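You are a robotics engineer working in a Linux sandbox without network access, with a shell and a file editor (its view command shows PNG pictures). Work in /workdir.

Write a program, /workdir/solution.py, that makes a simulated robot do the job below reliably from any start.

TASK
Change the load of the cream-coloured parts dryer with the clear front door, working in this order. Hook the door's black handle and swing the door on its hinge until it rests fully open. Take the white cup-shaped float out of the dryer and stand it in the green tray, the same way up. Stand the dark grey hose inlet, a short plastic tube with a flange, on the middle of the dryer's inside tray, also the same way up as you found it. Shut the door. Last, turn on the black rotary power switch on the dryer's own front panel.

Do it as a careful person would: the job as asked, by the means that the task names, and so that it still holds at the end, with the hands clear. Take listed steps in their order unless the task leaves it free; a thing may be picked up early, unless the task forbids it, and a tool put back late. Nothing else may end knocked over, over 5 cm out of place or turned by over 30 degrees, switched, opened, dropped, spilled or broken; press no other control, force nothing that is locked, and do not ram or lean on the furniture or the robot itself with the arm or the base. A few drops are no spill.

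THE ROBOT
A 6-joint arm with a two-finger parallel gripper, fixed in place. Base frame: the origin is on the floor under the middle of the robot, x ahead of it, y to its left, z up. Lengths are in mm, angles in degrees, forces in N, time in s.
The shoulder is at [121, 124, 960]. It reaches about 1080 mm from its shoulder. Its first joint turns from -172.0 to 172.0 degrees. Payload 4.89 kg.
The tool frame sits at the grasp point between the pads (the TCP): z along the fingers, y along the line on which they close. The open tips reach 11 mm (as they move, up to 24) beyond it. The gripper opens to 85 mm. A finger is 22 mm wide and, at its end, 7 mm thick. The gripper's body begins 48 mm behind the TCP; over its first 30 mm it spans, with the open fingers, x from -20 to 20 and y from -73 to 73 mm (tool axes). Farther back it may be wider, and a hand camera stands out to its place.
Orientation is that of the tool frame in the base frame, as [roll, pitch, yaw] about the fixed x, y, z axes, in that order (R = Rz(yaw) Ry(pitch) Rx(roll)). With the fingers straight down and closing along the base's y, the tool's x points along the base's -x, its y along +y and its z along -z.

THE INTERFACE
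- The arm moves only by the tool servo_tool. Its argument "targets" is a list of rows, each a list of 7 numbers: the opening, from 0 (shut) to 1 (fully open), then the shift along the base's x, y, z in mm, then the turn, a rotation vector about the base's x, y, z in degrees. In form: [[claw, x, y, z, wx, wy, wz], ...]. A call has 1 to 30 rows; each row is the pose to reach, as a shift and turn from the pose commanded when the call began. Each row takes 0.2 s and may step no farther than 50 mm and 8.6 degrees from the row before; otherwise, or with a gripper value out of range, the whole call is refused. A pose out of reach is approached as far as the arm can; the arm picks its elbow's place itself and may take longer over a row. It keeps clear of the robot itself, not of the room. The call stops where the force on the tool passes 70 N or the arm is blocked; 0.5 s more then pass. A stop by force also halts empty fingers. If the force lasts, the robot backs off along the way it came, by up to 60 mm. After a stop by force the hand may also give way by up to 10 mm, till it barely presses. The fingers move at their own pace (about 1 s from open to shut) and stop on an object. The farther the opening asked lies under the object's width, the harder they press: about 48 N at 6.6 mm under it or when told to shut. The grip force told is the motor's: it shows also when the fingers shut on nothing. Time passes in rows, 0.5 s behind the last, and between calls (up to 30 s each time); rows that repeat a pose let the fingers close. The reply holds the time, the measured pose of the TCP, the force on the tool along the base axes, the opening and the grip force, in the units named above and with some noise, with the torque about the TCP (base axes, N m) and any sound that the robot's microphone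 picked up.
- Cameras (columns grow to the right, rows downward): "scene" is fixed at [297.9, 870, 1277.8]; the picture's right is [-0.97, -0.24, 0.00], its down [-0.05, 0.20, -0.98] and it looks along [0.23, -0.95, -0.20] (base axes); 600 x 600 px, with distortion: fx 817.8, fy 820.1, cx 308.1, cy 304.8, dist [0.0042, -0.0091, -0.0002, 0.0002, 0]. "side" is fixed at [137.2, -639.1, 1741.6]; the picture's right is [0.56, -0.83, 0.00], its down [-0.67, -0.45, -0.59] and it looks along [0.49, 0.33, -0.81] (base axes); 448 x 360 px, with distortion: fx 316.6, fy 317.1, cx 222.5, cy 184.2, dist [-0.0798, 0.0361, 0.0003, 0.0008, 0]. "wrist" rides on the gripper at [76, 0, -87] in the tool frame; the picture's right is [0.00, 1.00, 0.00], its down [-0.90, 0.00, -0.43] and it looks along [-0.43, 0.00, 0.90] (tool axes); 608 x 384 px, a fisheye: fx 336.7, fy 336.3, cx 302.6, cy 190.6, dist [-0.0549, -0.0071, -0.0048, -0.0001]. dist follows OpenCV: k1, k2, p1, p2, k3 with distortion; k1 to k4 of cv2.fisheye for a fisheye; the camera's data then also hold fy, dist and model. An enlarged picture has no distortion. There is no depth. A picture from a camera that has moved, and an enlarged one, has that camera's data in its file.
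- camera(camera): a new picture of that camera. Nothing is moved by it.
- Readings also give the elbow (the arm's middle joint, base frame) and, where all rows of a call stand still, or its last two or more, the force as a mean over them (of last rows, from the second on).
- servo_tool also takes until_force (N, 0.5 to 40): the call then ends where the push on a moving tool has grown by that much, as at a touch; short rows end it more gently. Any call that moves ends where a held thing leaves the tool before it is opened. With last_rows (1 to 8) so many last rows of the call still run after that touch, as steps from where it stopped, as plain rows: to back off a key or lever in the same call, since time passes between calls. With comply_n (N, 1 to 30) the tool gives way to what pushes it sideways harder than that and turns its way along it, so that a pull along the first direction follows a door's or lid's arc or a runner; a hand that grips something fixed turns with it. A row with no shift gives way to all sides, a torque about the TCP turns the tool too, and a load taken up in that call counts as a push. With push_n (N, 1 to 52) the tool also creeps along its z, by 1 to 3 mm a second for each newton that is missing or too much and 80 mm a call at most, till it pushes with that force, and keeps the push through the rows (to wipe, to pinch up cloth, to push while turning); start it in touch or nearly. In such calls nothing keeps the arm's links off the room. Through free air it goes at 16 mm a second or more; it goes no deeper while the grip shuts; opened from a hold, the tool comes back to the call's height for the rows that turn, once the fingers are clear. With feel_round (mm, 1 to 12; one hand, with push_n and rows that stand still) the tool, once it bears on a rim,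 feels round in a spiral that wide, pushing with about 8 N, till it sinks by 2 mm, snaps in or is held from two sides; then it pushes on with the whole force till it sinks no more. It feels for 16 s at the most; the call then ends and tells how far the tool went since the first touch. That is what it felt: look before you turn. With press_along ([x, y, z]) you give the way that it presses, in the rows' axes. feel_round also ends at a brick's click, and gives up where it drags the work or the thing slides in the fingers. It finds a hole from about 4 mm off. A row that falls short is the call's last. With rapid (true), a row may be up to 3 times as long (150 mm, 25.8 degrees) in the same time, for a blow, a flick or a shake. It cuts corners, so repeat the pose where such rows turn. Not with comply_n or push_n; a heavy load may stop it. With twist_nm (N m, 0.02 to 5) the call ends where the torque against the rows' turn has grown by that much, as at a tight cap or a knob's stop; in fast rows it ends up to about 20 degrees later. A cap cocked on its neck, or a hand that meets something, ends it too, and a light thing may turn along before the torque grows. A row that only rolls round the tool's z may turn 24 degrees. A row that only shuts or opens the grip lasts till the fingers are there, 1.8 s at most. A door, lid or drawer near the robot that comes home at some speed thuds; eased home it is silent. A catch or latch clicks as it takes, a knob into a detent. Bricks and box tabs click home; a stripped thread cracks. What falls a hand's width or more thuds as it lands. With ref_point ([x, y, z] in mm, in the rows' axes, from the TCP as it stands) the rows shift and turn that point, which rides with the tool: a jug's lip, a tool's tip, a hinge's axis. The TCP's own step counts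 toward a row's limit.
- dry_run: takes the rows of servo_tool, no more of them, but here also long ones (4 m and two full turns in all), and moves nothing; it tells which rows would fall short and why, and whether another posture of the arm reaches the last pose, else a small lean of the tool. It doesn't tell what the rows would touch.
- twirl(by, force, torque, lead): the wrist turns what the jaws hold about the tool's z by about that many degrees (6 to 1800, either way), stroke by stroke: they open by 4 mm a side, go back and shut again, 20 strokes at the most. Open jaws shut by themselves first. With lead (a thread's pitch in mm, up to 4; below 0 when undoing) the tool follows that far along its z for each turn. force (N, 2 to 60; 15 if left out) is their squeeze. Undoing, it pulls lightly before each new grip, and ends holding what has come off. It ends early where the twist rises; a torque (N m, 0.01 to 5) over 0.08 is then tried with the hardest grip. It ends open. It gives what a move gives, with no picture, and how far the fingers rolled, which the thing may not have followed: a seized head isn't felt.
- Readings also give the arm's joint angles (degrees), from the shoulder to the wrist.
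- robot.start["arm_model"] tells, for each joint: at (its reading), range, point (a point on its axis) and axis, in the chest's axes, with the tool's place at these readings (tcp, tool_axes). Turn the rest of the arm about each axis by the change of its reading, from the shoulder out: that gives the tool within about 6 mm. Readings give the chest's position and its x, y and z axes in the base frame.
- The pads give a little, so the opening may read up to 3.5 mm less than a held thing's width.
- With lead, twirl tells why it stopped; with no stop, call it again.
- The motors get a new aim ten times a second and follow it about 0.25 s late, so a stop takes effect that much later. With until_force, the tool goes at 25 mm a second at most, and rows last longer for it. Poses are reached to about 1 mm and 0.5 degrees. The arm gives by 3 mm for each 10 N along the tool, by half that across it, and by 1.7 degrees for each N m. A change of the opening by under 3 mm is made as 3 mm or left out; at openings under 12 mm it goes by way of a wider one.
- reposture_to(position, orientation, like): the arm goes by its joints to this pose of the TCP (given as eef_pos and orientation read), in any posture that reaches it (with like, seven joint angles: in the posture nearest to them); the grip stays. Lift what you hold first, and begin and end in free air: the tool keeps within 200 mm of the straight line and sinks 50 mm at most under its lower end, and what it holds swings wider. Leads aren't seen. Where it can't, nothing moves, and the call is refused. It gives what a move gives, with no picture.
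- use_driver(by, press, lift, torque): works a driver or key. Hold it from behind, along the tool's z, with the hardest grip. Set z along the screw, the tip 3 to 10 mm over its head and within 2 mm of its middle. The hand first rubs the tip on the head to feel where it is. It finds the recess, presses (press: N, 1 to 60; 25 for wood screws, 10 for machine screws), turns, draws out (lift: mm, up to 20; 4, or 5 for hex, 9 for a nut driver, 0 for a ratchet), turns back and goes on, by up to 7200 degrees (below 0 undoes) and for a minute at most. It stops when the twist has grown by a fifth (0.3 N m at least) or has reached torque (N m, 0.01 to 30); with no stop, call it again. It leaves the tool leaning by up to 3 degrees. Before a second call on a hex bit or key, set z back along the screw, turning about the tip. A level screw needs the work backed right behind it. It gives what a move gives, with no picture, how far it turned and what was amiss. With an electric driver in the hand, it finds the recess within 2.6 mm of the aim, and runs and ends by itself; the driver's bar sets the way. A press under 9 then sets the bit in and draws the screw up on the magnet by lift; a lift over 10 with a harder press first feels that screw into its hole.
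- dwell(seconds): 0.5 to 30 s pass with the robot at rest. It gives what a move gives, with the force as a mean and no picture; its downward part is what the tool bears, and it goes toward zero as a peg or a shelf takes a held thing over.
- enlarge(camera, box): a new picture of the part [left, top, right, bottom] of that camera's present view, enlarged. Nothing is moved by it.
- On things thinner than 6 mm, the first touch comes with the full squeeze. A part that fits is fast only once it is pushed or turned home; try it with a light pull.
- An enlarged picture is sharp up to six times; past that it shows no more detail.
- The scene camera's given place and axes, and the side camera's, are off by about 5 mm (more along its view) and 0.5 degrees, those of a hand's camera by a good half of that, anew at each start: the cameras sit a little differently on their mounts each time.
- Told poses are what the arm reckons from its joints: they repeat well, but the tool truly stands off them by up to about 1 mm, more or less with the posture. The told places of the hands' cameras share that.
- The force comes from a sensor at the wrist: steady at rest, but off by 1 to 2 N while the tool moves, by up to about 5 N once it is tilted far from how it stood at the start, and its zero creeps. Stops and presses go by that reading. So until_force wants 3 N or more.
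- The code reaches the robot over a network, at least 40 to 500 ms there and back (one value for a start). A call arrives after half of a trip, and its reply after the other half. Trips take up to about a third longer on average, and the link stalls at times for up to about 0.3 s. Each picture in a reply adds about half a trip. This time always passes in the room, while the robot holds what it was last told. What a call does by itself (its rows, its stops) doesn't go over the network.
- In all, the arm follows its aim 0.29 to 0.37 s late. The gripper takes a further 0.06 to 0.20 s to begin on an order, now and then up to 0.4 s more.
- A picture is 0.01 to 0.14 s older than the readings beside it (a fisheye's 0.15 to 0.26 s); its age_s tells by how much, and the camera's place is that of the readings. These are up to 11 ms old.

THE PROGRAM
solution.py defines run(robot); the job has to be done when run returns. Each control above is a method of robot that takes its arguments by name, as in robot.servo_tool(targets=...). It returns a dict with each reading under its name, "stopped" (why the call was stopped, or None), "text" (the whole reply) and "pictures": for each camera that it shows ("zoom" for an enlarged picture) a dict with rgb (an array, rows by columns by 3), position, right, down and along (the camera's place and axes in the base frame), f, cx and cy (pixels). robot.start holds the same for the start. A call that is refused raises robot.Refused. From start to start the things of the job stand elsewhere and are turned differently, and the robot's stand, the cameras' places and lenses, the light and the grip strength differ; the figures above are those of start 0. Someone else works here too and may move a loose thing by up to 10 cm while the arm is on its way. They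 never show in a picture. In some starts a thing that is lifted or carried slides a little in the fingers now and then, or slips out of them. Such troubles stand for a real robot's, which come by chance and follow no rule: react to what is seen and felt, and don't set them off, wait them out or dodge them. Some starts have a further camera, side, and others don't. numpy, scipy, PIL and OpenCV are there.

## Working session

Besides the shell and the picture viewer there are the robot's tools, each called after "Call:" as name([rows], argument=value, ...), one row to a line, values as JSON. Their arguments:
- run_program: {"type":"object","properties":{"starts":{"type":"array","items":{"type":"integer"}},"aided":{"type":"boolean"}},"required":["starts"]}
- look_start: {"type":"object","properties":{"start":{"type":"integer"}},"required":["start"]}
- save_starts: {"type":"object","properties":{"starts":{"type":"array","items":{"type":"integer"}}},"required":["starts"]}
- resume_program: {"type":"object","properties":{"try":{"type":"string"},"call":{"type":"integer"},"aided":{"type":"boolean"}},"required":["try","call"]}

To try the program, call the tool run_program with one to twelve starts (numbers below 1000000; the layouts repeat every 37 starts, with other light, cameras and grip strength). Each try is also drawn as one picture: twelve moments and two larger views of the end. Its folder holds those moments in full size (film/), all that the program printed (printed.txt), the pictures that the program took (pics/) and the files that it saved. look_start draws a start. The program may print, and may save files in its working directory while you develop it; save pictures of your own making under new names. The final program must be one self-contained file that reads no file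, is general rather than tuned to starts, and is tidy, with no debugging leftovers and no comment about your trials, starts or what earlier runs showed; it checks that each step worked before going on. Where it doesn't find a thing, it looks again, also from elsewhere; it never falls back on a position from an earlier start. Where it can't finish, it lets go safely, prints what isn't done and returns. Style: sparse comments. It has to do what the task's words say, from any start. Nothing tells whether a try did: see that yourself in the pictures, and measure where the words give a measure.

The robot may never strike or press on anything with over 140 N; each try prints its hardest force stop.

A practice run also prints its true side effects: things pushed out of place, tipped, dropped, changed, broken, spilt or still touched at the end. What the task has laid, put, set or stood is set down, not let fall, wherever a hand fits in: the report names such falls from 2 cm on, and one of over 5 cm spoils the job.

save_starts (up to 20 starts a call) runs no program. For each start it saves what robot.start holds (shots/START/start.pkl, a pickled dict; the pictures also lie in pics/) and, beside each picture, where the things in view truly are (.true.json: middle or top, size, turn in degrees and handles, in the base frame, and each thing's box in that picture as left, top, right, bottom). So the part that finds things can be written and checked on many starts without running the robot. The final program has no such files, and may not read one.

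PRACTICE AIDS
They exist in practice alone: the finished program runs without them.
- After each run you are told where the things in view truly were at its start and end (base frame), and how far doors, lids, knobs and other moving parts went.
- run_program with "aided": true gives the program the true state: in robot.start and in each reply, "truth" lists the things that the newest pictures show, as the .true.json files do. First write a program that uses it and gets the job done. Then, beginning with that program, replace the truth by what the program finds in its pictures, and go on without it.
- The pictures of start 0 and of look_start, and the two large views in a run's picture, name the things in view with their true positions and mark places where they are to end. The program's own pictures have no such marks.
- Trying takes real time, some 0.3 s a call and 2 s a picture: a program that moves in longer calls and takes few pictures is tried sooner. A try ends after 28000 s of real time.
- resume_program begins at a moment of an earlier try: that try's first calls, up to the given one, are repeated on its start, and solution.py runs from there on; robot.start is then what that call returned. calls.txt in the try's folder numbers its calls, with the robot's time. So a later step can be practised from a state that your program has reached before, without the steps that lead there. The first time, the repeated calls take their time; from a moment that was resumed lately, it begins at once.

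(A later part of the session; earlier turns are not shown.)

Call:
run_program(starts=[84,85,86,87,90,91,92,93,94,95,96,97])

```text
start 84: the program ran to its end; ended at 359 s after 159 calls; force stops 0; side effects: none; picture: runs/028_start84/film.png
truly, at the start (base frame, mm): parts dryer door middle [683.0, -335.0, 968.0], turned to 0.0 degrees (shut 0.0, open 110.0); unwelded float middle [789.0, -412.0, 888.0], turned -70.0 degrees; washing bench good tray top [465.0, -368.0, 808.0], turned -125.0 degrees; hose inlet middle [250.0, -402.0, 821.0], turned 178.0 degrees; parts dryer tray top [757.0, -403.0, 862.0], turned -135.0 degrees; parts dryer power switch middle [551.0, -461.0, 936.0], turned to 0.0 degrees (shut 0.0, open 90.0); parts dryer start button middle [502.0, -517.0, 936.0], slid to -0.0 (shut 0.0, open 4.0); washing bench good tray middle [465.0, -368.0, 825.0], turned -125.0 degrees; dirty mould backing plate middle [198.0, -552.0, 813.0], turned -135.0 degrees
truly, at the end (base frame, mm): parts dryer door middle [683.0, -335.0, 968.0], turned to -0.0 degrees (shut 0.0, open 110.0); unwelded float middle [481.0, -378.0, 834.0], turned -80.0 degrees; washing bench good tray top [465.0, -368.0, 808.0], turned -125.0 degrees; hose inlet middle [758.0, -405.0, 883.0], turned -92.0 degrees; parts dryer tray top [757.0, -403.0, 862.0], turned -135.0 degrees; parts dryer power switch middle [551.0, -461.0, 936.0], turned to 90.0 degrees (shut 0.0, open 90.0); washing bench good tray middle [465.0, -368.0, 825.0], turned -125.0 degrees; parts dryer start button middle [502.0, -517.0, 936.0], slid to -0.0 (shut 0.0, open 4.0); wet washed fan shell middle [530.0, -163.0, 809.0], turned -133.0 degrees; wet washed fan shell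 middle [603.0, -90.0, 809.0], turned -133.0 degrees; dirty mould backing plate middle [198.0, -552.0, 813.0], turned -135.0 degrees
truly, parts that move: parts dryer door turns from 0 (shut) to 110 (open) degrees: 0 at the start, 0 to 110 on the way, -0 at the end; parts dryer power switch turns from 0 (shut) to 90 (open) degrees: 0 at the start, 0 to 90 on the way, 90 at the end; parts dryer start button slides from 0 (shut) to 4 (open) mm: -0 at the start, -0 to -0 on the way, -0 at the end; parts dryer fan turns from 0 (shut) to 360 (open) degrees: 0 at the start, 0 to 0 on the way, 0 at the end; ultrasonic bath start button slides from 0 (shut) to 4 (open) mm: -0 at the start, -0 to -0 on the way, -0 at the end; ultrasonic bath power switch turns from 0 (shut) to 90 (open) degrees: -0 at the start, -0 to -0 on the way, -0 at the end; washing bench left drawer slides from 0 (shut) to 360 (open) mm: 0 at the start, 0 to 0 on the way, 0 at the end; washing bench right drawer slides from 0 (shut) to 360 (open) mm: 0 at the start, 0 to 0 on the way, 0 at the end

start 85: the program ran to its end; ended at 273 s after 123 calls; force stops 0; side effects: none; picture: runs/028_start85/film.png
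truly, at the start (base frame, mm): parts dryer door middle [718.0, -300.0, 968.0], turned to 0.0 degrees (shut 0.0, open 110.0); unwelded float middle [813.0, -369.0, 888.0], turned -102.0 degrees; washing bench good tray top [349.0, -468.0, 808.0], turned -136.0 degrees; hose inlet middle [232.0, -569.0, 821.0], turned 50.0 degrees; parts dryer tray top [792.0, -368.0, 862.0], turned -135.0 degrees; parts dryer power switch middle [587.0, -425.0, 936.0], turned to 0.0 degrees (shut 0.0, open 90.0); wet washed fan shell middle [454.0, -239.0, 809.0], turned -133.0 degrees; wet washed fan shell middle [528.0, -165.0, 809.0], turned -133.0 degrees; parts dryer start button middle [537.0, -482.0, 936.0], slid to -0.0 (shut 0.0, open 4.0); washing bench good tray middle [349.0, -468.0, 825.0], turned -136.0 degrees
truly, at the end (base frame, mm): parts dryer door middle [718.0, -300.0, 968.0], turned to -0.0 degrees (shut 0.0, open 110.0); unwelded float middle [351.0, -469.0, 834.0], turned -121.0 degrees; washing bench good tray top [349.0, -468.0, 808.0], turned -136.0 degrees; hose inlet middle [794.0, -370.0, 883.0], turned -6.0 degrees; parts dryer tray top [792.0, -368.0, 862.0], turned -135.0 degrees; parts dryer power switch middle [587.0, -425.0, 936.0], turned to 89.7 degrees (shut 0.0, open 90.0); wet washed fan shell middle [454.0, -239.0, 809.0], turned -133.0 degrees; parts dryer start button middle [537.0, -482.0, 936.0], slid to -0.0 (shut 0.0, open 4.0); wet washed fan shell middle [528.0, -165.0, 809.0], turned -133.0 degrees; washing bench good tray middle [349.0, -468.0, 825.0], turned -136.0 degrees
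truly, parts that move: parts dryer door turns from 0 (shut) to 110 (open) degrees: 0 at the start, 0 to 110 on the way, -0 at the end; parts dryer power switch turns from 0 (shut) to 90 (open) degrees: 0 at the start, 0 to 89.7 on the way, 89.7 at the end; parts dryer start button slides from 0 (shut) to 4 (open) mm: -0 at the start, -0 to -0 on the way, -0 at the end; ultrasonic bath start button slides from 0 (shut) to 4 (open) mm: -0 at the start, -0 to -0 on the way, -0 at the end; ultrasonic bath power switch turns from 0 (shut) to 90 (open) degrees: -0 at the start, -0 to -0 on the way, -0 at the end; washing bench left drawer slides from 0 (shut) to 360 (open) mm: 0 at the start, 0 to 0 on the way, 0 at the end; parts dryer fan turns from 0 (shut) to 360 (open) degrees: 0 at the start, 0 to 0 on the way, 0 at the end; washing bench right drawer slides from 0 (shut) to 360 (open) mm: 0 at the start, 0 to 0 on the way, 0 at the end

start 86: the program ran to its end; ended at 279 s after 123 calls; force stops 0; side effects: none; picture: runs/028_start86/film.png
truly, at the start (base frame, mm): parts dryer door middle [820.0, 295.0, 968.0], turned to 0.0 degrees (shut 0.0, open 110.0); unwelded float middle [907.0, 324.0, 888.0], turned 177.0 degrees; washing bench good tray top [610.0, -127.0, 808.0], turned 86.0 degrees; hose inlet middle [537.0, -451.0, 821.0], turned 87.0 degrees; parts dryer tray top [920.0, 300.0, 862.0], turned -90.0 degrees; parts dryer power switch middle [816.0, 114.0, 936.0], turned to 0.0 degrees (shut 0.0, open 90.0); wet washed fan shell middle [590.0, 216.0, 809.0], turned -88.0 degrees
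truly, at the end (base frame, mm): parts dryer door middle [820.0, 295.0, 968.0], turned to -0.0 degrees (shut 0.0, open 110.0); unwelded float middle [610.0, -126.0, 834.0], turned 152.0 degrees; washing bench good tray top [610.0, -127.0, 808.0], turned 86.0 degrees; hose inlet middle [920.0, 301.0, 883.0], turned 149.0 degrees; parts dryer tray top [920.0, 300.0, 862.0], turned -90.0 degrees; parts dryer power switch middle [816.0, 114.0, 936.0], turned to 89.8 degrees (shut 0.0, open 90.0); wet washed fan shell middle [590.0, 112.0, 809.0], turned -88.0 degrees; parts dryer start button middle [821.0, 38.0, 936.0], slid to -0.0 (shut 0.0, open 4.0); wet washed fan shell middle [590.0, 216.0, 809.0], turned -88.0 degrees; washing bench good tray middle [610.0, -127.0, 825.0], turned 86.0 degrees
truly, parts that move: parts dryer door turns from 0 (shut) to 110 (open) degrees: 0 at the start, 0 to 110 on the way, -0 at the end; parts dryer power switch turns from 0 (shut) to 90 (open) degrees: 0 at the start, 0 to 89.8 on the way, 89.8 at the end; parts dryer start button slides from 0 (shut) to 4 (open) mm: -0 at the start, -0 to -0 on the way, -0 at the end; ultrasonic bath start button slides from 0 (shut) to 4 (open) mm: -0 at the start, -0 to -0 on the way, -0 at the end; ultrasonic bath power switch turns from 0 (shut) to 90 (open) degrees: -0 at the start, -0 to -0 on the way, -0 at the end; washing bench left drawer slides from 0 (shut) to 360 (open) mm: 0 at the start, 0 to 0 on the way, 0 at the end; parts dryer fan turns from 0 (shut) to 360 (open) degrees: 0 at the start, 0 to 0 on the way, 0 at the end; washing bench right drawer slides from 0 (shut) to 360 (open) mm: 0 at the start, 0 to 0 on the way, 0 at the end

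start 87: the program ran to its end; ended at 318 s after 130 calls; force stops 0; side effects: none; picture: runs/028_start87/film.png
truly, at the start (base frame, mm): parts dryer door middle [718.0, -371.0, 968.0], turned to 0.0 degrees (shut 0.0, open 110.0); unwelded float middle [815.0, -445.0, 888.0], turned -177.0 degrees; washing bench good tray top [447.0, -407.0, 808.0], turned 34.0 degrees; hose inlet middle [345.0, -552.0, 821.0], turned 141.0 degrees; parts dryer tray top [792.0, -438.0, 862.0], turned -135.0 degrees; parts dryer power switch middle [587.0, -496.0, 936.0], turned to 0.0 degrees (shut 0.0, open 90.0); wet washed fan shell middle [623.0, -141.0, 809.0], turned -133.0 degrees; wet washed fan shell middle [549.0, -215.0, 809.0], turned -133.0 degrees
truly, at the end (base frame, mm): parts dryer door middle [718.0, -371.0, 967.0], turned to 0.0 degrees (shut 0.0, open 110.0); unwelded float middle [445.0, -407.0, 834.0], turned 169.0 degrees; washing bench good tray top [447.0, -407.0, 808.0], turned 34.0 degrees; hose inlet middle [793.0, -440.0, 883.0], turned 109.0 degrees; parts dryer tray top [792.0, -438.0, 862.0], turned -135.0 degrees; parts dryer power switch middle [587.0, -496.0, 936.0], turned to 89.7 degrees (shut 0.0, open 90.0); washing bench good tray middle [447.0, -407.0, 825.0], turned 34.0 degrees; parts dryer start button middle [537.0, -553.0, 936.0], slid to -0.0 (shut 0.0, open 4.0); wet washed fan shell middle [549.0, -215.0, 809.0], turned -133.0 degrees; wet washed fan shell middle [623.0, -141.0, 809.0], turned -133.0 degrees; dirty mould backing plate middle [218.0, -602.0, 813.0], turned -135.0 degrees
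truly, parts that move: parts dryer door turns from 0 (shut) to 110 (open) degrees: 0 at the start, 0 to 110 on the way, 0 at the end; parts dryer power switch turns from 0 (shut) to 90 (open) degrees: 0 at the start, 0 to 89.7 on the way, 89.7 at the end; parts dryer start button slides from 0 (shut) to 4 (open) mm: -0 at the start, -0 to -0 on the way, -0 at the end; ultrasonic bath start button slides from 0 (shut) to 4 (open) mm: -0 at the start, -0 to -0 on the way, -0 at the end; ultrasonic bath power switch turns from 0 (shut) to 90 (open) degrees: -0 at the start, -0 to -0 on the way, -0 at the end; washing bench left drawer slides from 0 (shut) to 360 (open) mm: 0 at the start, 0 to 0 on the way, 0 at the end; parts dryer fan turns from 0 (shut) to 360 (open) degrees: 0 at the start, 0 to 0 on the way, 0 at the end; washing bench right drawer slides from 0 (shut) to 360 (open) mm: 0 at the start, 0 to 0 on the way, 0 at the end

start 90: the program ran to its end; ended at 294 s after 126 calls; force stops 0; side effects: none; picture: runs/028_start90/film.png
truly, at the start (base frame, mm): parts dryer door middle [753.0, -406.0, 968.0], turned to 0.0 degrees (shut 0.0, open 110.0); unwelded float middle [855.0, -488.0, 888.0], turned -83.0 degrees; washing bench good tray top [513.0, -383.0, 808.0], turned -40.0 degrees; hose inlet middle [414.0, -500.0, 821.0], turned -94.0 degrees; parts dryer tray top [827.0, -474.0, 862.0], turned -135.0 degrees; parts dryer power switch middle [622.0, -531.0, 936.0], turned to 0.0 degrees (shut 0.0, open 90.0); washing bench good tray middle [513.0, -383.0, 825.0], turned -40.0 degrees; parts dryer start button middle [572.0, -588.0, 936.0], slid to -0.0 (shut 0.0, open 4.0); dirty mould backing plate middle [282.0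, -609.0, 813.0], turned -135.0 degrees; wet washed fan shell middle [614.0, -221.0, 809.0], turned -133.0 degrees
truly, at the end (base frame, mm): parts dryer door middle [753.0, -406.0, 968.0], turned to -0.0 degrees (shut 0.0, open 110.0); unwelded float middle [512.0, -383.0, 834.0], turned -3.0 degrees; washing bench good tray top [513.0, -383.0, 808.0], turned -40.0 degrees; hose inlet middle [828.0, -474.0, 883.0], turned -126.0 degrees; parts dryer tray top [827.0, -474.0, 862.0], turned -135.0 degrees; parts dryer power switch middle [622.0, -531.0, 936.0], turned to 89.7 degrees (shut 0.0, open 90.0); washing bench good tray middle [513.0, -383.0, 825.0], turned -40.0 degrees; parts dryer start button middle [572.0, -588.0, 936.0], slid to -0.0 (shut 0.0, open 4.0); wet washed fan shell middle [614.0, -221.0, 809.0], turned -133.0 degrees; dirty mould backing plate middle [282.0, -609.0, 813.0], turned -135.0 degrees; wet washed fan shell middle [687.0, -147.0, 809.0], turned -133.0 degrees
truly, parts that move: parts dryer door turns from 0 (shut) to 110 (open) degrees: 0 at the start, 0 to 110 on the way, -0 at the end; parts dryer power switch turns from 0 (shut) to 90 (open) degrees: 0 at the start, 0 to 89.7 on the way, 89.7 at the end; parts dryer start button slides from 0 (shut) to 4 (open) mm: -0 at the start, -0 to -0 on the way, -0 at the end; ultrasonic bath start button slides from 0 (shut) to 4 (open) mm: -0 at the start, -0 to -0 on the way, -0 at the end; ultrasonic bath power switch turns from 0 (shut) to 90 (open) degrees: -0 at the start, -0 to -0 on the way, -0 at the end; washing bench left drawer slides from 0 (shut) to 360 (open) mm: 0 at the start, 0 to 0 on the way, 0 at the end; parts dryer fan turns from 0 (shut) to 360 (open) degrees: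 0 at the start, 0 to 0 on the way, 0 at the end; washing bench right drawer slides from 0 (shut) to 360 (open) mm: 0 at the start, 0 to 0 on the way, 0 at the end

start 91: the program ran to its end; ended at 443 s after 195 calls; force stops 0; side effects: none; picture: runs/028_start91/film.png
truly, at the start (base frame, mm): parts dryer door middle [789.0, -300.0, 968.0], turned to 0.0 degrees (shut 0.0, open 110.0); unwelded float middle [892.0, -366.0, 888.0], turned -134.0 degrees; washing bench good tray top [410.0, -478.0, 808.0], turned 151.0 degrees; hose inlet middle [242.0, -550.0, 821.0], turned 135.0 degrees; parts dryer tray top [863.0, -368.0, 862.0], turned -135.0 degrees; parts dryer power switch middle [658.0, -425.0, 936.0], turned to 0.0 degrees (shut 0.0, open 90.0); parts dryer start button middle [608.0, -482.0, 936.0], slid to -0.0 (shut 0.0, open 4.0); wet washed fan shell middle [503.0, -261.0, 809.0], turned -133.0 degrees; wet washed fan shell middle [576.0, -187.0, 809.0], turned -133.0 degrees; washing bench good tray middle [410.0, -478.0, 825.0], turned 151.0 degrees
truly, at the end (base frame, mm): parts dryer door middle [789.0, -300.0, 968.0], turned to -0.0 degrees (shut 0.0, open 110.0); washing bench good tray top [410.0, -478.0, 808.0], turned 151.0 degrees; hose inlet middle [864.0, -368.0, 883.0], turned 73.0 degrees; parts dryer tray top [863.0, -368.0, 862.0], turned -135.0 degrees; parts dryer power switch middle [658.0, -425.0, 936.0], turned to 90.0 degrees (shut 0.0, open 90.0); wet washed fan shell middle [503.0, -261.0, 809.0], turned -133.0 degrees; parts dryer start button middle [608.0, -482.0, 936.0], slid to -0.0 (shut 0.0, open 4.0); wet washed fan shell middle [576.0, -187.0, 809.0], turned -133.0 degrees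; washing bench good tray middle [410.0, -478.0, 825.0], turned 151.0 degrees
truly, parts that move: parts dryer door turns from 0 (shut) to 110 (open) degrees: 0 at the start, 0 to 110 on the way, -0 at the end; parts dryer power switch turns from 0 (shut) to 90 (open) degrees: 0 at the start, 0 to 90 on the way, 90 at the end; parts dryer start button slides from 0 (shut) to 4 (open) mm: -0 at the start, -0 to -0 on the way, -0 at the end; parts dryer fan turns from 0 (shut) to 360 (open) degrees: 0 at the start, 0 to 0 on the way, 0 at the end; ultrasonic bath start button slides from 0 (shut) to 4 (open) mm: -0 at the start, -0 to -0 on the way, -0 at the end; ultrasonic bath power switch turns from 0 (shut) to 90 (open) degrees: -0 at the start, -0 to -0 on the way, -0 at the end; washing bench left drawer slides from 0 (shut) to 360 (open) mm: 0 at the start, 0 to 0 on the way, 0 at the end; washing bench right drawer slides from 0 (shut) to 360 (open) mm: 0 at the start, 0 to 0 on the way, 0 at the end

start 92: the program ran to its end; ended at 404 s after 169 calls; force stops 0; side effects: none; picture: runs/028_start92/film.png
truly, at the start (base frame, mm): parts dryer door middle [753.0, -335.0, 968.0], turned to 0.0 degrees (shut 0.0, open 110.0); unwelded float middle [836.0, -436.0, 888.0], turned 89.0 degrees; washing bench good tray top [446.0, -342.0, 808.0], turned 50.0 degrees; hose inlet middle [390.0, -532.0, 821.0], turned 42.0 degrees; parts dryer tray top [827.0, -403.0, 862.0], turned -135.0 degrees; parts dryer power switch middle [622.0, -461.0, 936.0], turned to 0.0 degrees (shut 0.0, open 90.0); wet washed fan shell middle [573.0, -191.0, 809.0], turned -133.0 degrees; wet washed fan shell middle [647.0, -117.0, 809.0], turned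 -133.0 degrees; washing bench good tray middle [446.0, -342.0, 825.0], turned 50.0 degrees
truly, at the end (base frame, mm): parts dryer door middle [753.0, -335.0, 968.0], turned to -0.0 degrees (shut 0.0, open 110.0); unwelded float middle [446.0, -341.0, 834.0], turned 33.0 degrees; washing bench good tray top [446.0, -342.0, 808.0], turned 50.0 degrees; hose inlet middle [829.0, -403.0, 883.0], turned 20.0 degrees; parts dryer power switch middle [622.0, -461.0, 936.0], turned to 90.0 degrees (shut 0.0, open 90.0); washing bench good tray middle [446.0, -342.0, 825.0], turned 50.0 degrees; parts dryer start button middle [572.0, -517.0, 936.0], slid to -0.0 (shut 0.0, open 4.0); wet washed fan shell middle [573.0, -191.0, 809.0], turned -133.0 degrees; wet washed fan shell middle [647.0, -117.0, 809.0], turned -133.0 degrees; dirty mould backing plate middle [242.0, -578.0, 813.0], turned -135.0 degrees
truly, parts that move: parts dryer door turns from 0 (shut) to 110 (open) degrees: 0 at the start, 0 to 110 on the way, -0 at the end; parts dryer power switch turns from 0 (shut) to 90 (open) degrees: 0 at the start, 0 to 90 on the way, 90 at the end; parts dryer start button slides from 0 (shut) to 4 (open) mm: -0 at the start, -0 to -0 on the way, -0 at the end; parts dryer fan turns from 0 (shut) to 360 (open) degrees: 0 at the start, 0 to 0 on the way, 0 at the end; ultrasonic bath start button slides from 0 (shut) to 4 (open) mm: -0 at the start, -0 to -0 on the way, -0 at the end; ultrasonic bath power switch turns from 0 (shut) to 90 (open) degrees: -0 at the start, -0 to -0 on the way, -0 at the end; washing bench left drawer slides from 0 (shut) to 360 (open) mm: 0 at the start, 0 to 0 on the way, 0 at the end; washing bench right drawer slides from 0 (shut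) to 360 (open) mm: 0 at the start, 0 to 0 on the way, 0 at the end

start 93: the program ran to its end; ended at 301 s after 129 calls; force stops 0; side effects: none; picture: runs/028_start93/film.png
truly, at the start (base frame, mm): parts dryer door middle [789.0, -371.0, 968.0], turned to 0.0 degrees (shut 0.0, open 110.0); unwelded float middle [898.0, -440.0, 888.0], turned -97.0 degrees; washing bench good tray top [501.0, -492.0, 808.0], turned -60.0 degrees; hose inlet middle [322.0, -425.0, 821.0], turned 46.0 degrees; parts dryer tray top [863.0, -438.0, 862.0], turned -135.0 degrees; parts dryer power switch middle [658.0, -496.0, 936.0], turned to 0.0 degrees (shut 0.0, open 90.0); wet washed fan shell middle [633.0, -202.0, 809.0], turned -133.0 degrees
truly, at the end (base frame, mm): parts dryer door middle [789.0, -371.0, 968.0], turned to -0.0 degrees (shut 0.0, open 110.0); unwelded float middle [485.0, -521.0, 834.0], turned -119.0 degrees; washing bench good tray top [494.0, -496.0, 808.0], turned -61.0 degrees; hose inlet middle [864.0, -440.0, 883.0], turned 7.0 degrees; parts dryer tray top [863.0, -438.0, 862.0], turned -135.0 degrees; parts dryer power switch middle [658.0, -496.0, 936.0], turned to 89.7 degrees (shut 0.0, open 90.0); parts dryer start button middle [608.0, -553.0, 936.0], slid to -0.0 (shut 0.0, open 4.0); washing bench good tray middle [494.0, -496.0, 825.0], turned -61.0 degrees; wet washed fan shell middle [633.0, -202.0, 809.0], turned -133.0 degrees; wet washed fan shell middle [707.0, -127.0, 809.0], turned -133.0 degrees; dirty mould backing plate middle [302.0, -589.0, 813.0], turned -135.0 degrees
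truly, parts that move: parts dryer door turns from 0 (shut) to 110 (open) degrees: 0 at the start, 0 to 110 on the way, -0 at the end; parts dryer power switch turns from 0 (shut) to 90 (open) degrees: 0 at the start, 0 to 89.7 on the way, 89.7 at the end; parts dryer start button slides from 0 (shut) to 4 (open) mm: -0 at the start, -0 to -0 on the way, -0 at the end; parts dryer fan turns from 0 (shut) to 360 (open) degrees: 0 at the start, 0 to 0 on the way, 0 at the end; ultrasonic bath start button slides from 0 (shut) to 4 (open) mm: -0 at the start, -0 to -0 on the way, -0 at the end; ultrasonic bath power switch turns from 0 (shut) to 90 (open) degrees: -0 at the start, -0 to -0 on the way, -0 at the end; washing bench left drawer slides from 0 (shut) to 360 (open) mm: 0 at the start, 0 to 0 on the way, 0 at the end; washing bench right drawer slides from 0 (shut) to 360 (open) mm: 0 at the start, 0 to 0 on the way, 0 at the end

start 94: the program ran to its end; ended at 275 s after 134 calls; force stops 0; side effects: none; picture: runs/028_start94/film.png
truly, at the start (base frame, mm): parts dryer door middle [789.0, -371.0, 968.0], turned to 0.0 degrees (shut 0.0, open 110.0); unwelded float middle [880.0, -427.0, 888.0], turned 63.0 degrees; washing bench good tray top [571.0, -308.0, 808.0], turned 167.0 degrees; hose inlet middle [441.0, -444.0, 821.0], turned 169.0 degrees; parts dryer tray top [863.0, -438.0, 862.0], turned -135.0 degrees; parts dryer power switch middle [658.0, -496.0, 936.0], turned to 0.0 degrees (shut 0.0, open 90.0); washing bench good tray middle [571.0, -308.0, 825.0], turned 167.0 degrees; dirty mould backing plate middle [358.0, -533.0, 813.0], turned -135.0 degrees; parts dryer start button middle [608.0, -553.0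, 936.0], slid to -0.0 (shut 0.0, open 4.0)
truly, at the end (base frame, mm): parts dryer door middle [789.0, -371.0, 968.0], turned to -0.0 degrees (shut 0.0, open 110.0); unwelded float middle [558.0, -306.0, 834.0], turned -6.0 degrees; washing bench good tray top [571.0, -308.0, 808.0], turned 167.0 degrees; hose inlet middle [864.0, -440.0, 883.0], turned 173.0 degrees; parts dryer tray top [863.0, -438.0, 862.0], turned -135.0 degrees; parts dryer power switch middle [658.0, -496.0, 936.0], turned to 89.5 degrees (shut 0.0, open 90.0); washing bench good tray middle [571.0, -308.0, 825.0], turned 167.0 degrees; parts dryer start button middle [608.0, -553.0, 936.0], slid to -0.0 (shut 0.0, open 4.0); dirty mould backing plate middle [358.0, -533.0, 813.0], turned -135.0 degrees; wet washed fan shell middle [689.0, -146.0, 809.0], turned -133.0 degrees; wet washed fan shell middle [763.0, -71.0, 809.0], turned -133.0 degrees
truly, parts that move: parts dryer door turns from 0 (shut) to 110 (open) degrees: 0 at the start, 0 to 110 on the way, -0 at the end; parts dryer power switch turns from 0 (shut) to 90 (open) degrees: 0 at the start, 0 to 89.5 on the way, 89.5 at the end; parts dryer start button slides from 0 (shut) to 4 (open) mm: -0 at the start, -0 to -0 on the way, -0 at the end; parts dryer fan turns from 0 (shut) to 360 (open) degrees: 0 at the start, 0 to 0 on the way, 0 at the end; ultrasonic bath start button slides from 0 (shut) to 4 (open) mm: -0 at the start, -0 to -0 on the way, -0 at the end; ultrasonic bath power switch turns from 0 (shut) to 90 (open) degrees: -0 at the start, -0 to -0 on the way, -0 at the end; washing bench left drawer slides from 0 (shut) to 360 (open) mm: 0 at the start, 0 to 0 on the way, 0 at the end

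start 95: the program ran to its end; ended at 278 s after 121 calls; force stops 0; side effects: none; picture: runs/028_start95/film.png
truly, at the start (base frame, mm): parts dryer door middle [820.0, 245.0, 968.0], turned to 0.0 degrees (shut 0.0, open 110.0); unwelded float middle [949.0, 254.0, 888.0], turned 132.0 degrees; washing bench good tray top [581.0, -110.0, 808.0], turned 104.0 degrees; hose inlet middle [547.0, -310.0, 821.0], turned -120.0 degrees; parts dryer tray top [920.0, 250.0, 862.0], turned -90.0 degrees; parts dryer power switch middle [816.0, 64.0, 936.0], turned to 0.0 degrees (shut 0.0, open 90.0); washing bench good tray middle [581.0, -110.0, 825.0], turned 104.0 degrees; parts dryer start button middle [821.0, -11.0, 936.0], slid to -0.0 (shut 0.0, open 4.0); wet washed fan shell middle [590.0, 82.0, 809.0], turned -88.0 degrees
truly, at the end (base frame, mm): parts dryer door middle [820.0, 245.0, 968.0], turned to -0.0 degrees (shut 0.0, open 110.0); unwelded float middle [583.0, -110.0, 834.0], turned 132.0 degrees; washing bench good tray top [581.0, -110.0, 808.0], turned 104.0 degrees; hose inlet middle [920.0, 250.0, 883.0], turned -129.0 degrees; parts dryer tray top [920.0, 250.0, 862.0], turned -90.0 degrees; parts dryer power switch middle [816.0, 64.0, 936.0], turned to 90.0 degrees (shut 0.0, open 90.0); wet washed fan shell middle [590.0, 82.0, 809.0], turned -88.0 degrees; parts dryer start button middle [821.0, -11.0, 936.0], slid to -0.0 (shut 0.0, open 4.0); wet washed fan shell middle [590.0, 186.0, 809.0], turned -88.0 degrees; washing bench good tray middle [581.0, -110.0, 825.0], turned 104.0 degrees
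truly, parts that move: parts dryer door turns from 0 (shut) to 110 (open) degrees: 0 at the start, 0 to 110 on the way, -0 at the end; parts dryer power switch turns from 0 (shut) to 90 (open) degrees: 0 at the start, 0 to 90 on the way, 90 at the end; parts dryer start button slides from 0 (shut) to 4 (open) mm: -0 at the start, -0 to -0 on the way, -0 at the end; parts dryer fan turns from 0 (shut) to 360 (open) degrees: 0 at the start, 0 to 0 on the way, 0 at the end; ultrasonic bath start button slides from 0 (shut) to 4 (open) mm: -0 at the start, -0 to -0 on the way, -0 at the end; ultrasonic bath power switch turns from 0 (shut) to 90 (open) degrees: -0 at the start, -0 to -0 on the way, -0 at the end; washing bench left drawer slides from 0 (shut) to 360 (open) mm: 0 at the start, 0 to 0 on the way, 0 at the end; washing bench right drawer slides from 0 (shut) to 360 (open) mm: 0 at the start, 0 to 0 on the way, 0 at the end

start 96: the program ran to its end; ended at 342 s after 154 calls; force stops 0; side effects: none; picture: runs/028_start96/film.png
truly, at the start (base frame, mm): parts dryer door middle [770.0, 295.0, 968.0], turned to 0.0 degrees (shut 0.0, open 110.0); unwelded float middle [900.0, 276.0, 888.0], turned 73.0 degrees; washing bench good tray top [639.0, 180.0, 808.0], turned 91.0 degrees; hose inlet middle [484.0, -133.0, 821.0], turned -68.0 degrees; parts dryer tray top [870.0, 300.0, 862.0], turned -90.0 degrees; parts dryer power switch middle [766.0, 114.0, 936.0], turned to 0.0 degrees (shut 0.0, open 90.0); wet washed fan shell middle [540.0, 350.0, 809.0], turned -88.0 degrees; wet washed fan shell middle [540.0, 455.0, 809.0], turned -88.0 degrees
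truly, at the end (base frame, mm): parts dryer door middle [770.0, 295.0, 968.0], turned to -0.0 degrees (shut 0.0, open 110.0); unwelded float middle [625.0, 149.0, 834.0], turned 154.0 degrees; washing bench good tray top [639.0, 180.0, 808.0], turned 91.0 degrees; hose inlet middle [871.0, 300.0, 883.0], turned -2.0 degrees; parts dryer tray top [870.0, 300.0, 862.0], turned -90.0 degrees; parts dryer power switch middle [766.0, 114.0, 936.0], turned to 89.7 degrees (shut 0.0, open 90.0); washing bench good tray middle [639.0, 180.0, 825.0], turned 91.0 degrees; parts dryer start button middle [771.0, 39.0, 936.0], slid to -0.0 (shut 0.0, open 4.0); wet washed fan shell middle [540.0, 350.0, 809.0], turned -88.0 degrees; dirty mould backing plate middle [580.0, -158.0, 813.0], turned -90.0 degrees; wet washed fan shell middle [540.0, 455.0, 809.0], turned -88.0 degrees
truly, parts that move: parts dryer door turns from 0 (shut) to 110 (open) degrees: 0 at the start, 0 to 110 on the way, -0 at the end; parts dryer power switch turns from 0 (shut) to 90 (open) degrees: 0 at the start, 0 to 89.7 on the way, 89.7 at the end; parts dryer start button slides from 0 (shut) to 4 (open) mm: -0 at the start, -0 to -0 on the way, -0 at the end; ultrasonic bath start button slides from 0 (shut) to 4 (open) mm: -0 at the start, -0 to -0 on the way, -0 at the end; ultrasonic bath power switch turns from 0 (shut) to 90 (open) degrees: -0 at the start, -0 to -0 on the way, -0 at the end; washing bench left drawer slides from 0 (shut) to 360 (open) mm: 0 at the start, 0 to 0 on the way, 0 at the end; parts dryer fan turns from 0 (shut) to 360 (open) degrees: 0 at the start, 0 to 0 on the way, 0 at the end; washing bench right drawer slides from 0 (shut) to 360 (open) mm: 0 at the start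, 0 to 0 on the way, 0 at the end

start 97: the program ran to its end; ended at 360 s after 162 calls; force stops 0; side effects: none; picture: runs/028_start97/film.png
truly, at the start (base frame, mm): parts dryer door middle [789.0, -300.0, 968.0], turned to 0.0 degrees (shut 0.0, open 110.0); unwelded float middle [863.0, -334.0, 888.0], turned 109.0 degrees; washing bench good tray top [305.0, -477.0, 808.0], turned -44.0 degrees; hose inlet middle [255.0, -642.0, 821.0], turned 132.0 degrees; parts dryer tray top [863.0, -368.0, 862.0], turned -135.0 degrees; parts dryer power switch middle [658.0, -425.0, 936.0], turned to 0.0 degrees (shut 0.0, open 90.0); parts dryer start button middle [608.0, -482.0, 936.0], slid to -0.0 (shut 0.0, open 4.0); wet washed fan shell middle [544.0, -220.0, 809.0], turned -133.0 degrees; wet washed fan shell middle [470.0, -293.0, 809.0], turned -133.0 degrees
truly, at the end (base frame, mm): parts dryer door middle [789.0, -300.0, 968.0], turned to -0.0 degrees (shut 0.0, open 110.0); unwelded float middle [306.0, -476.0, 834.0], turned 60.0 degrees; washing bench good tray top [305.0, -477.0, 808.0], turned -44.0 degrees; hose inlet middle [862.0, -367.0, 883.0], turned 79.0 degrees; parts dryer tray top [863.0, -368.0, 862.0], turned -135.0 degrees; parts dryer power switch middle [658.0, -425.0, 936.0], turned to 90.0 degrees (shut 0.0, open 90.0); wet washed fan shell middle [470.0, -293.0, 809.0], turned -133.0 degrees; parts dryer start button middle [608.0, -482.0, 936.0], slid to -0.0 (shut 0.0, open 4.0); wet washed fan shell middle [544.0, -220.0, 809.0], turned -133.0 degrees; washing bench good tray middle [305.0, -477.0, 825.0], turned -44.0 degrees
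truly, parts that move: parts dryer door turns from 0 (shut) to 110 (open) degrees: 0 at the start, 0 to 110 on the way, -0 at the end; parts dryer power switch turns from 0 (shut) to 90 (open) degrees: 0 at the start, 0 to 90 on the way, 90 at the end; parts dryer start button slides from 0 (shut) to 4 (open) mm: -0 at the start, -0 to -0 on the way, -0 at the end; ultrasonic bath start button slides from 0 (shut) to 4 (open) mm: -0 at the start, -0 to -0 on the way, -0 at the end; ultrasonic bath power switch turns from 0 (shut) to 90 (open) degrees: -0 at the start, -0 to -0 on the way, -0 at the end; washing bench left drawer slides from 0 (shut) to 360 (open) mm: 0 at the start, 0 to 0 on the way, 0 at the end; parts dryer fan turns from 0 (shut) to 360 (open) degrees: 0 at the start, 0 to 0 on the way, 0 at the end; washing bench right drawer slides from 0 (shut) to 360 (open) mm: 0 at the start, 0 to 0 on the way, 0 at the end
```

```bash
cd /workdir; cmp solution.py dev/final_b.py && echo "solution = final_b"; cd runs; cat 028_*/printed.txt | wc -c; python - <<'E'
import glob,cv2,numpy as np
for name,S in (('a',(91,93,84)),('b',(92,96,97))):
    R=[]
    for s in S:
        F=sorted(glob.glob(f'/workdir/runs/028_start{s}/pics/*wrist.png'))[7:-3]
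        I=[cv2.putText(cv2.resize(cv2.imread(f),(200,126)),f'{s}:'+f.split('/')[-1][:3],(4,14),0,0.45,(0,255,255),1) for f in F]
        I+=[0*I[0]]*(-len(I)%8)
        R+=[np.hstack(I[k:k+8]) for k in range(0,len(I),8)]
    cv2.imwrite(f'/workdir/dev/chk4{name}.jpg',np.vstack(R))
E
```

```text
solution = final_b
0
```

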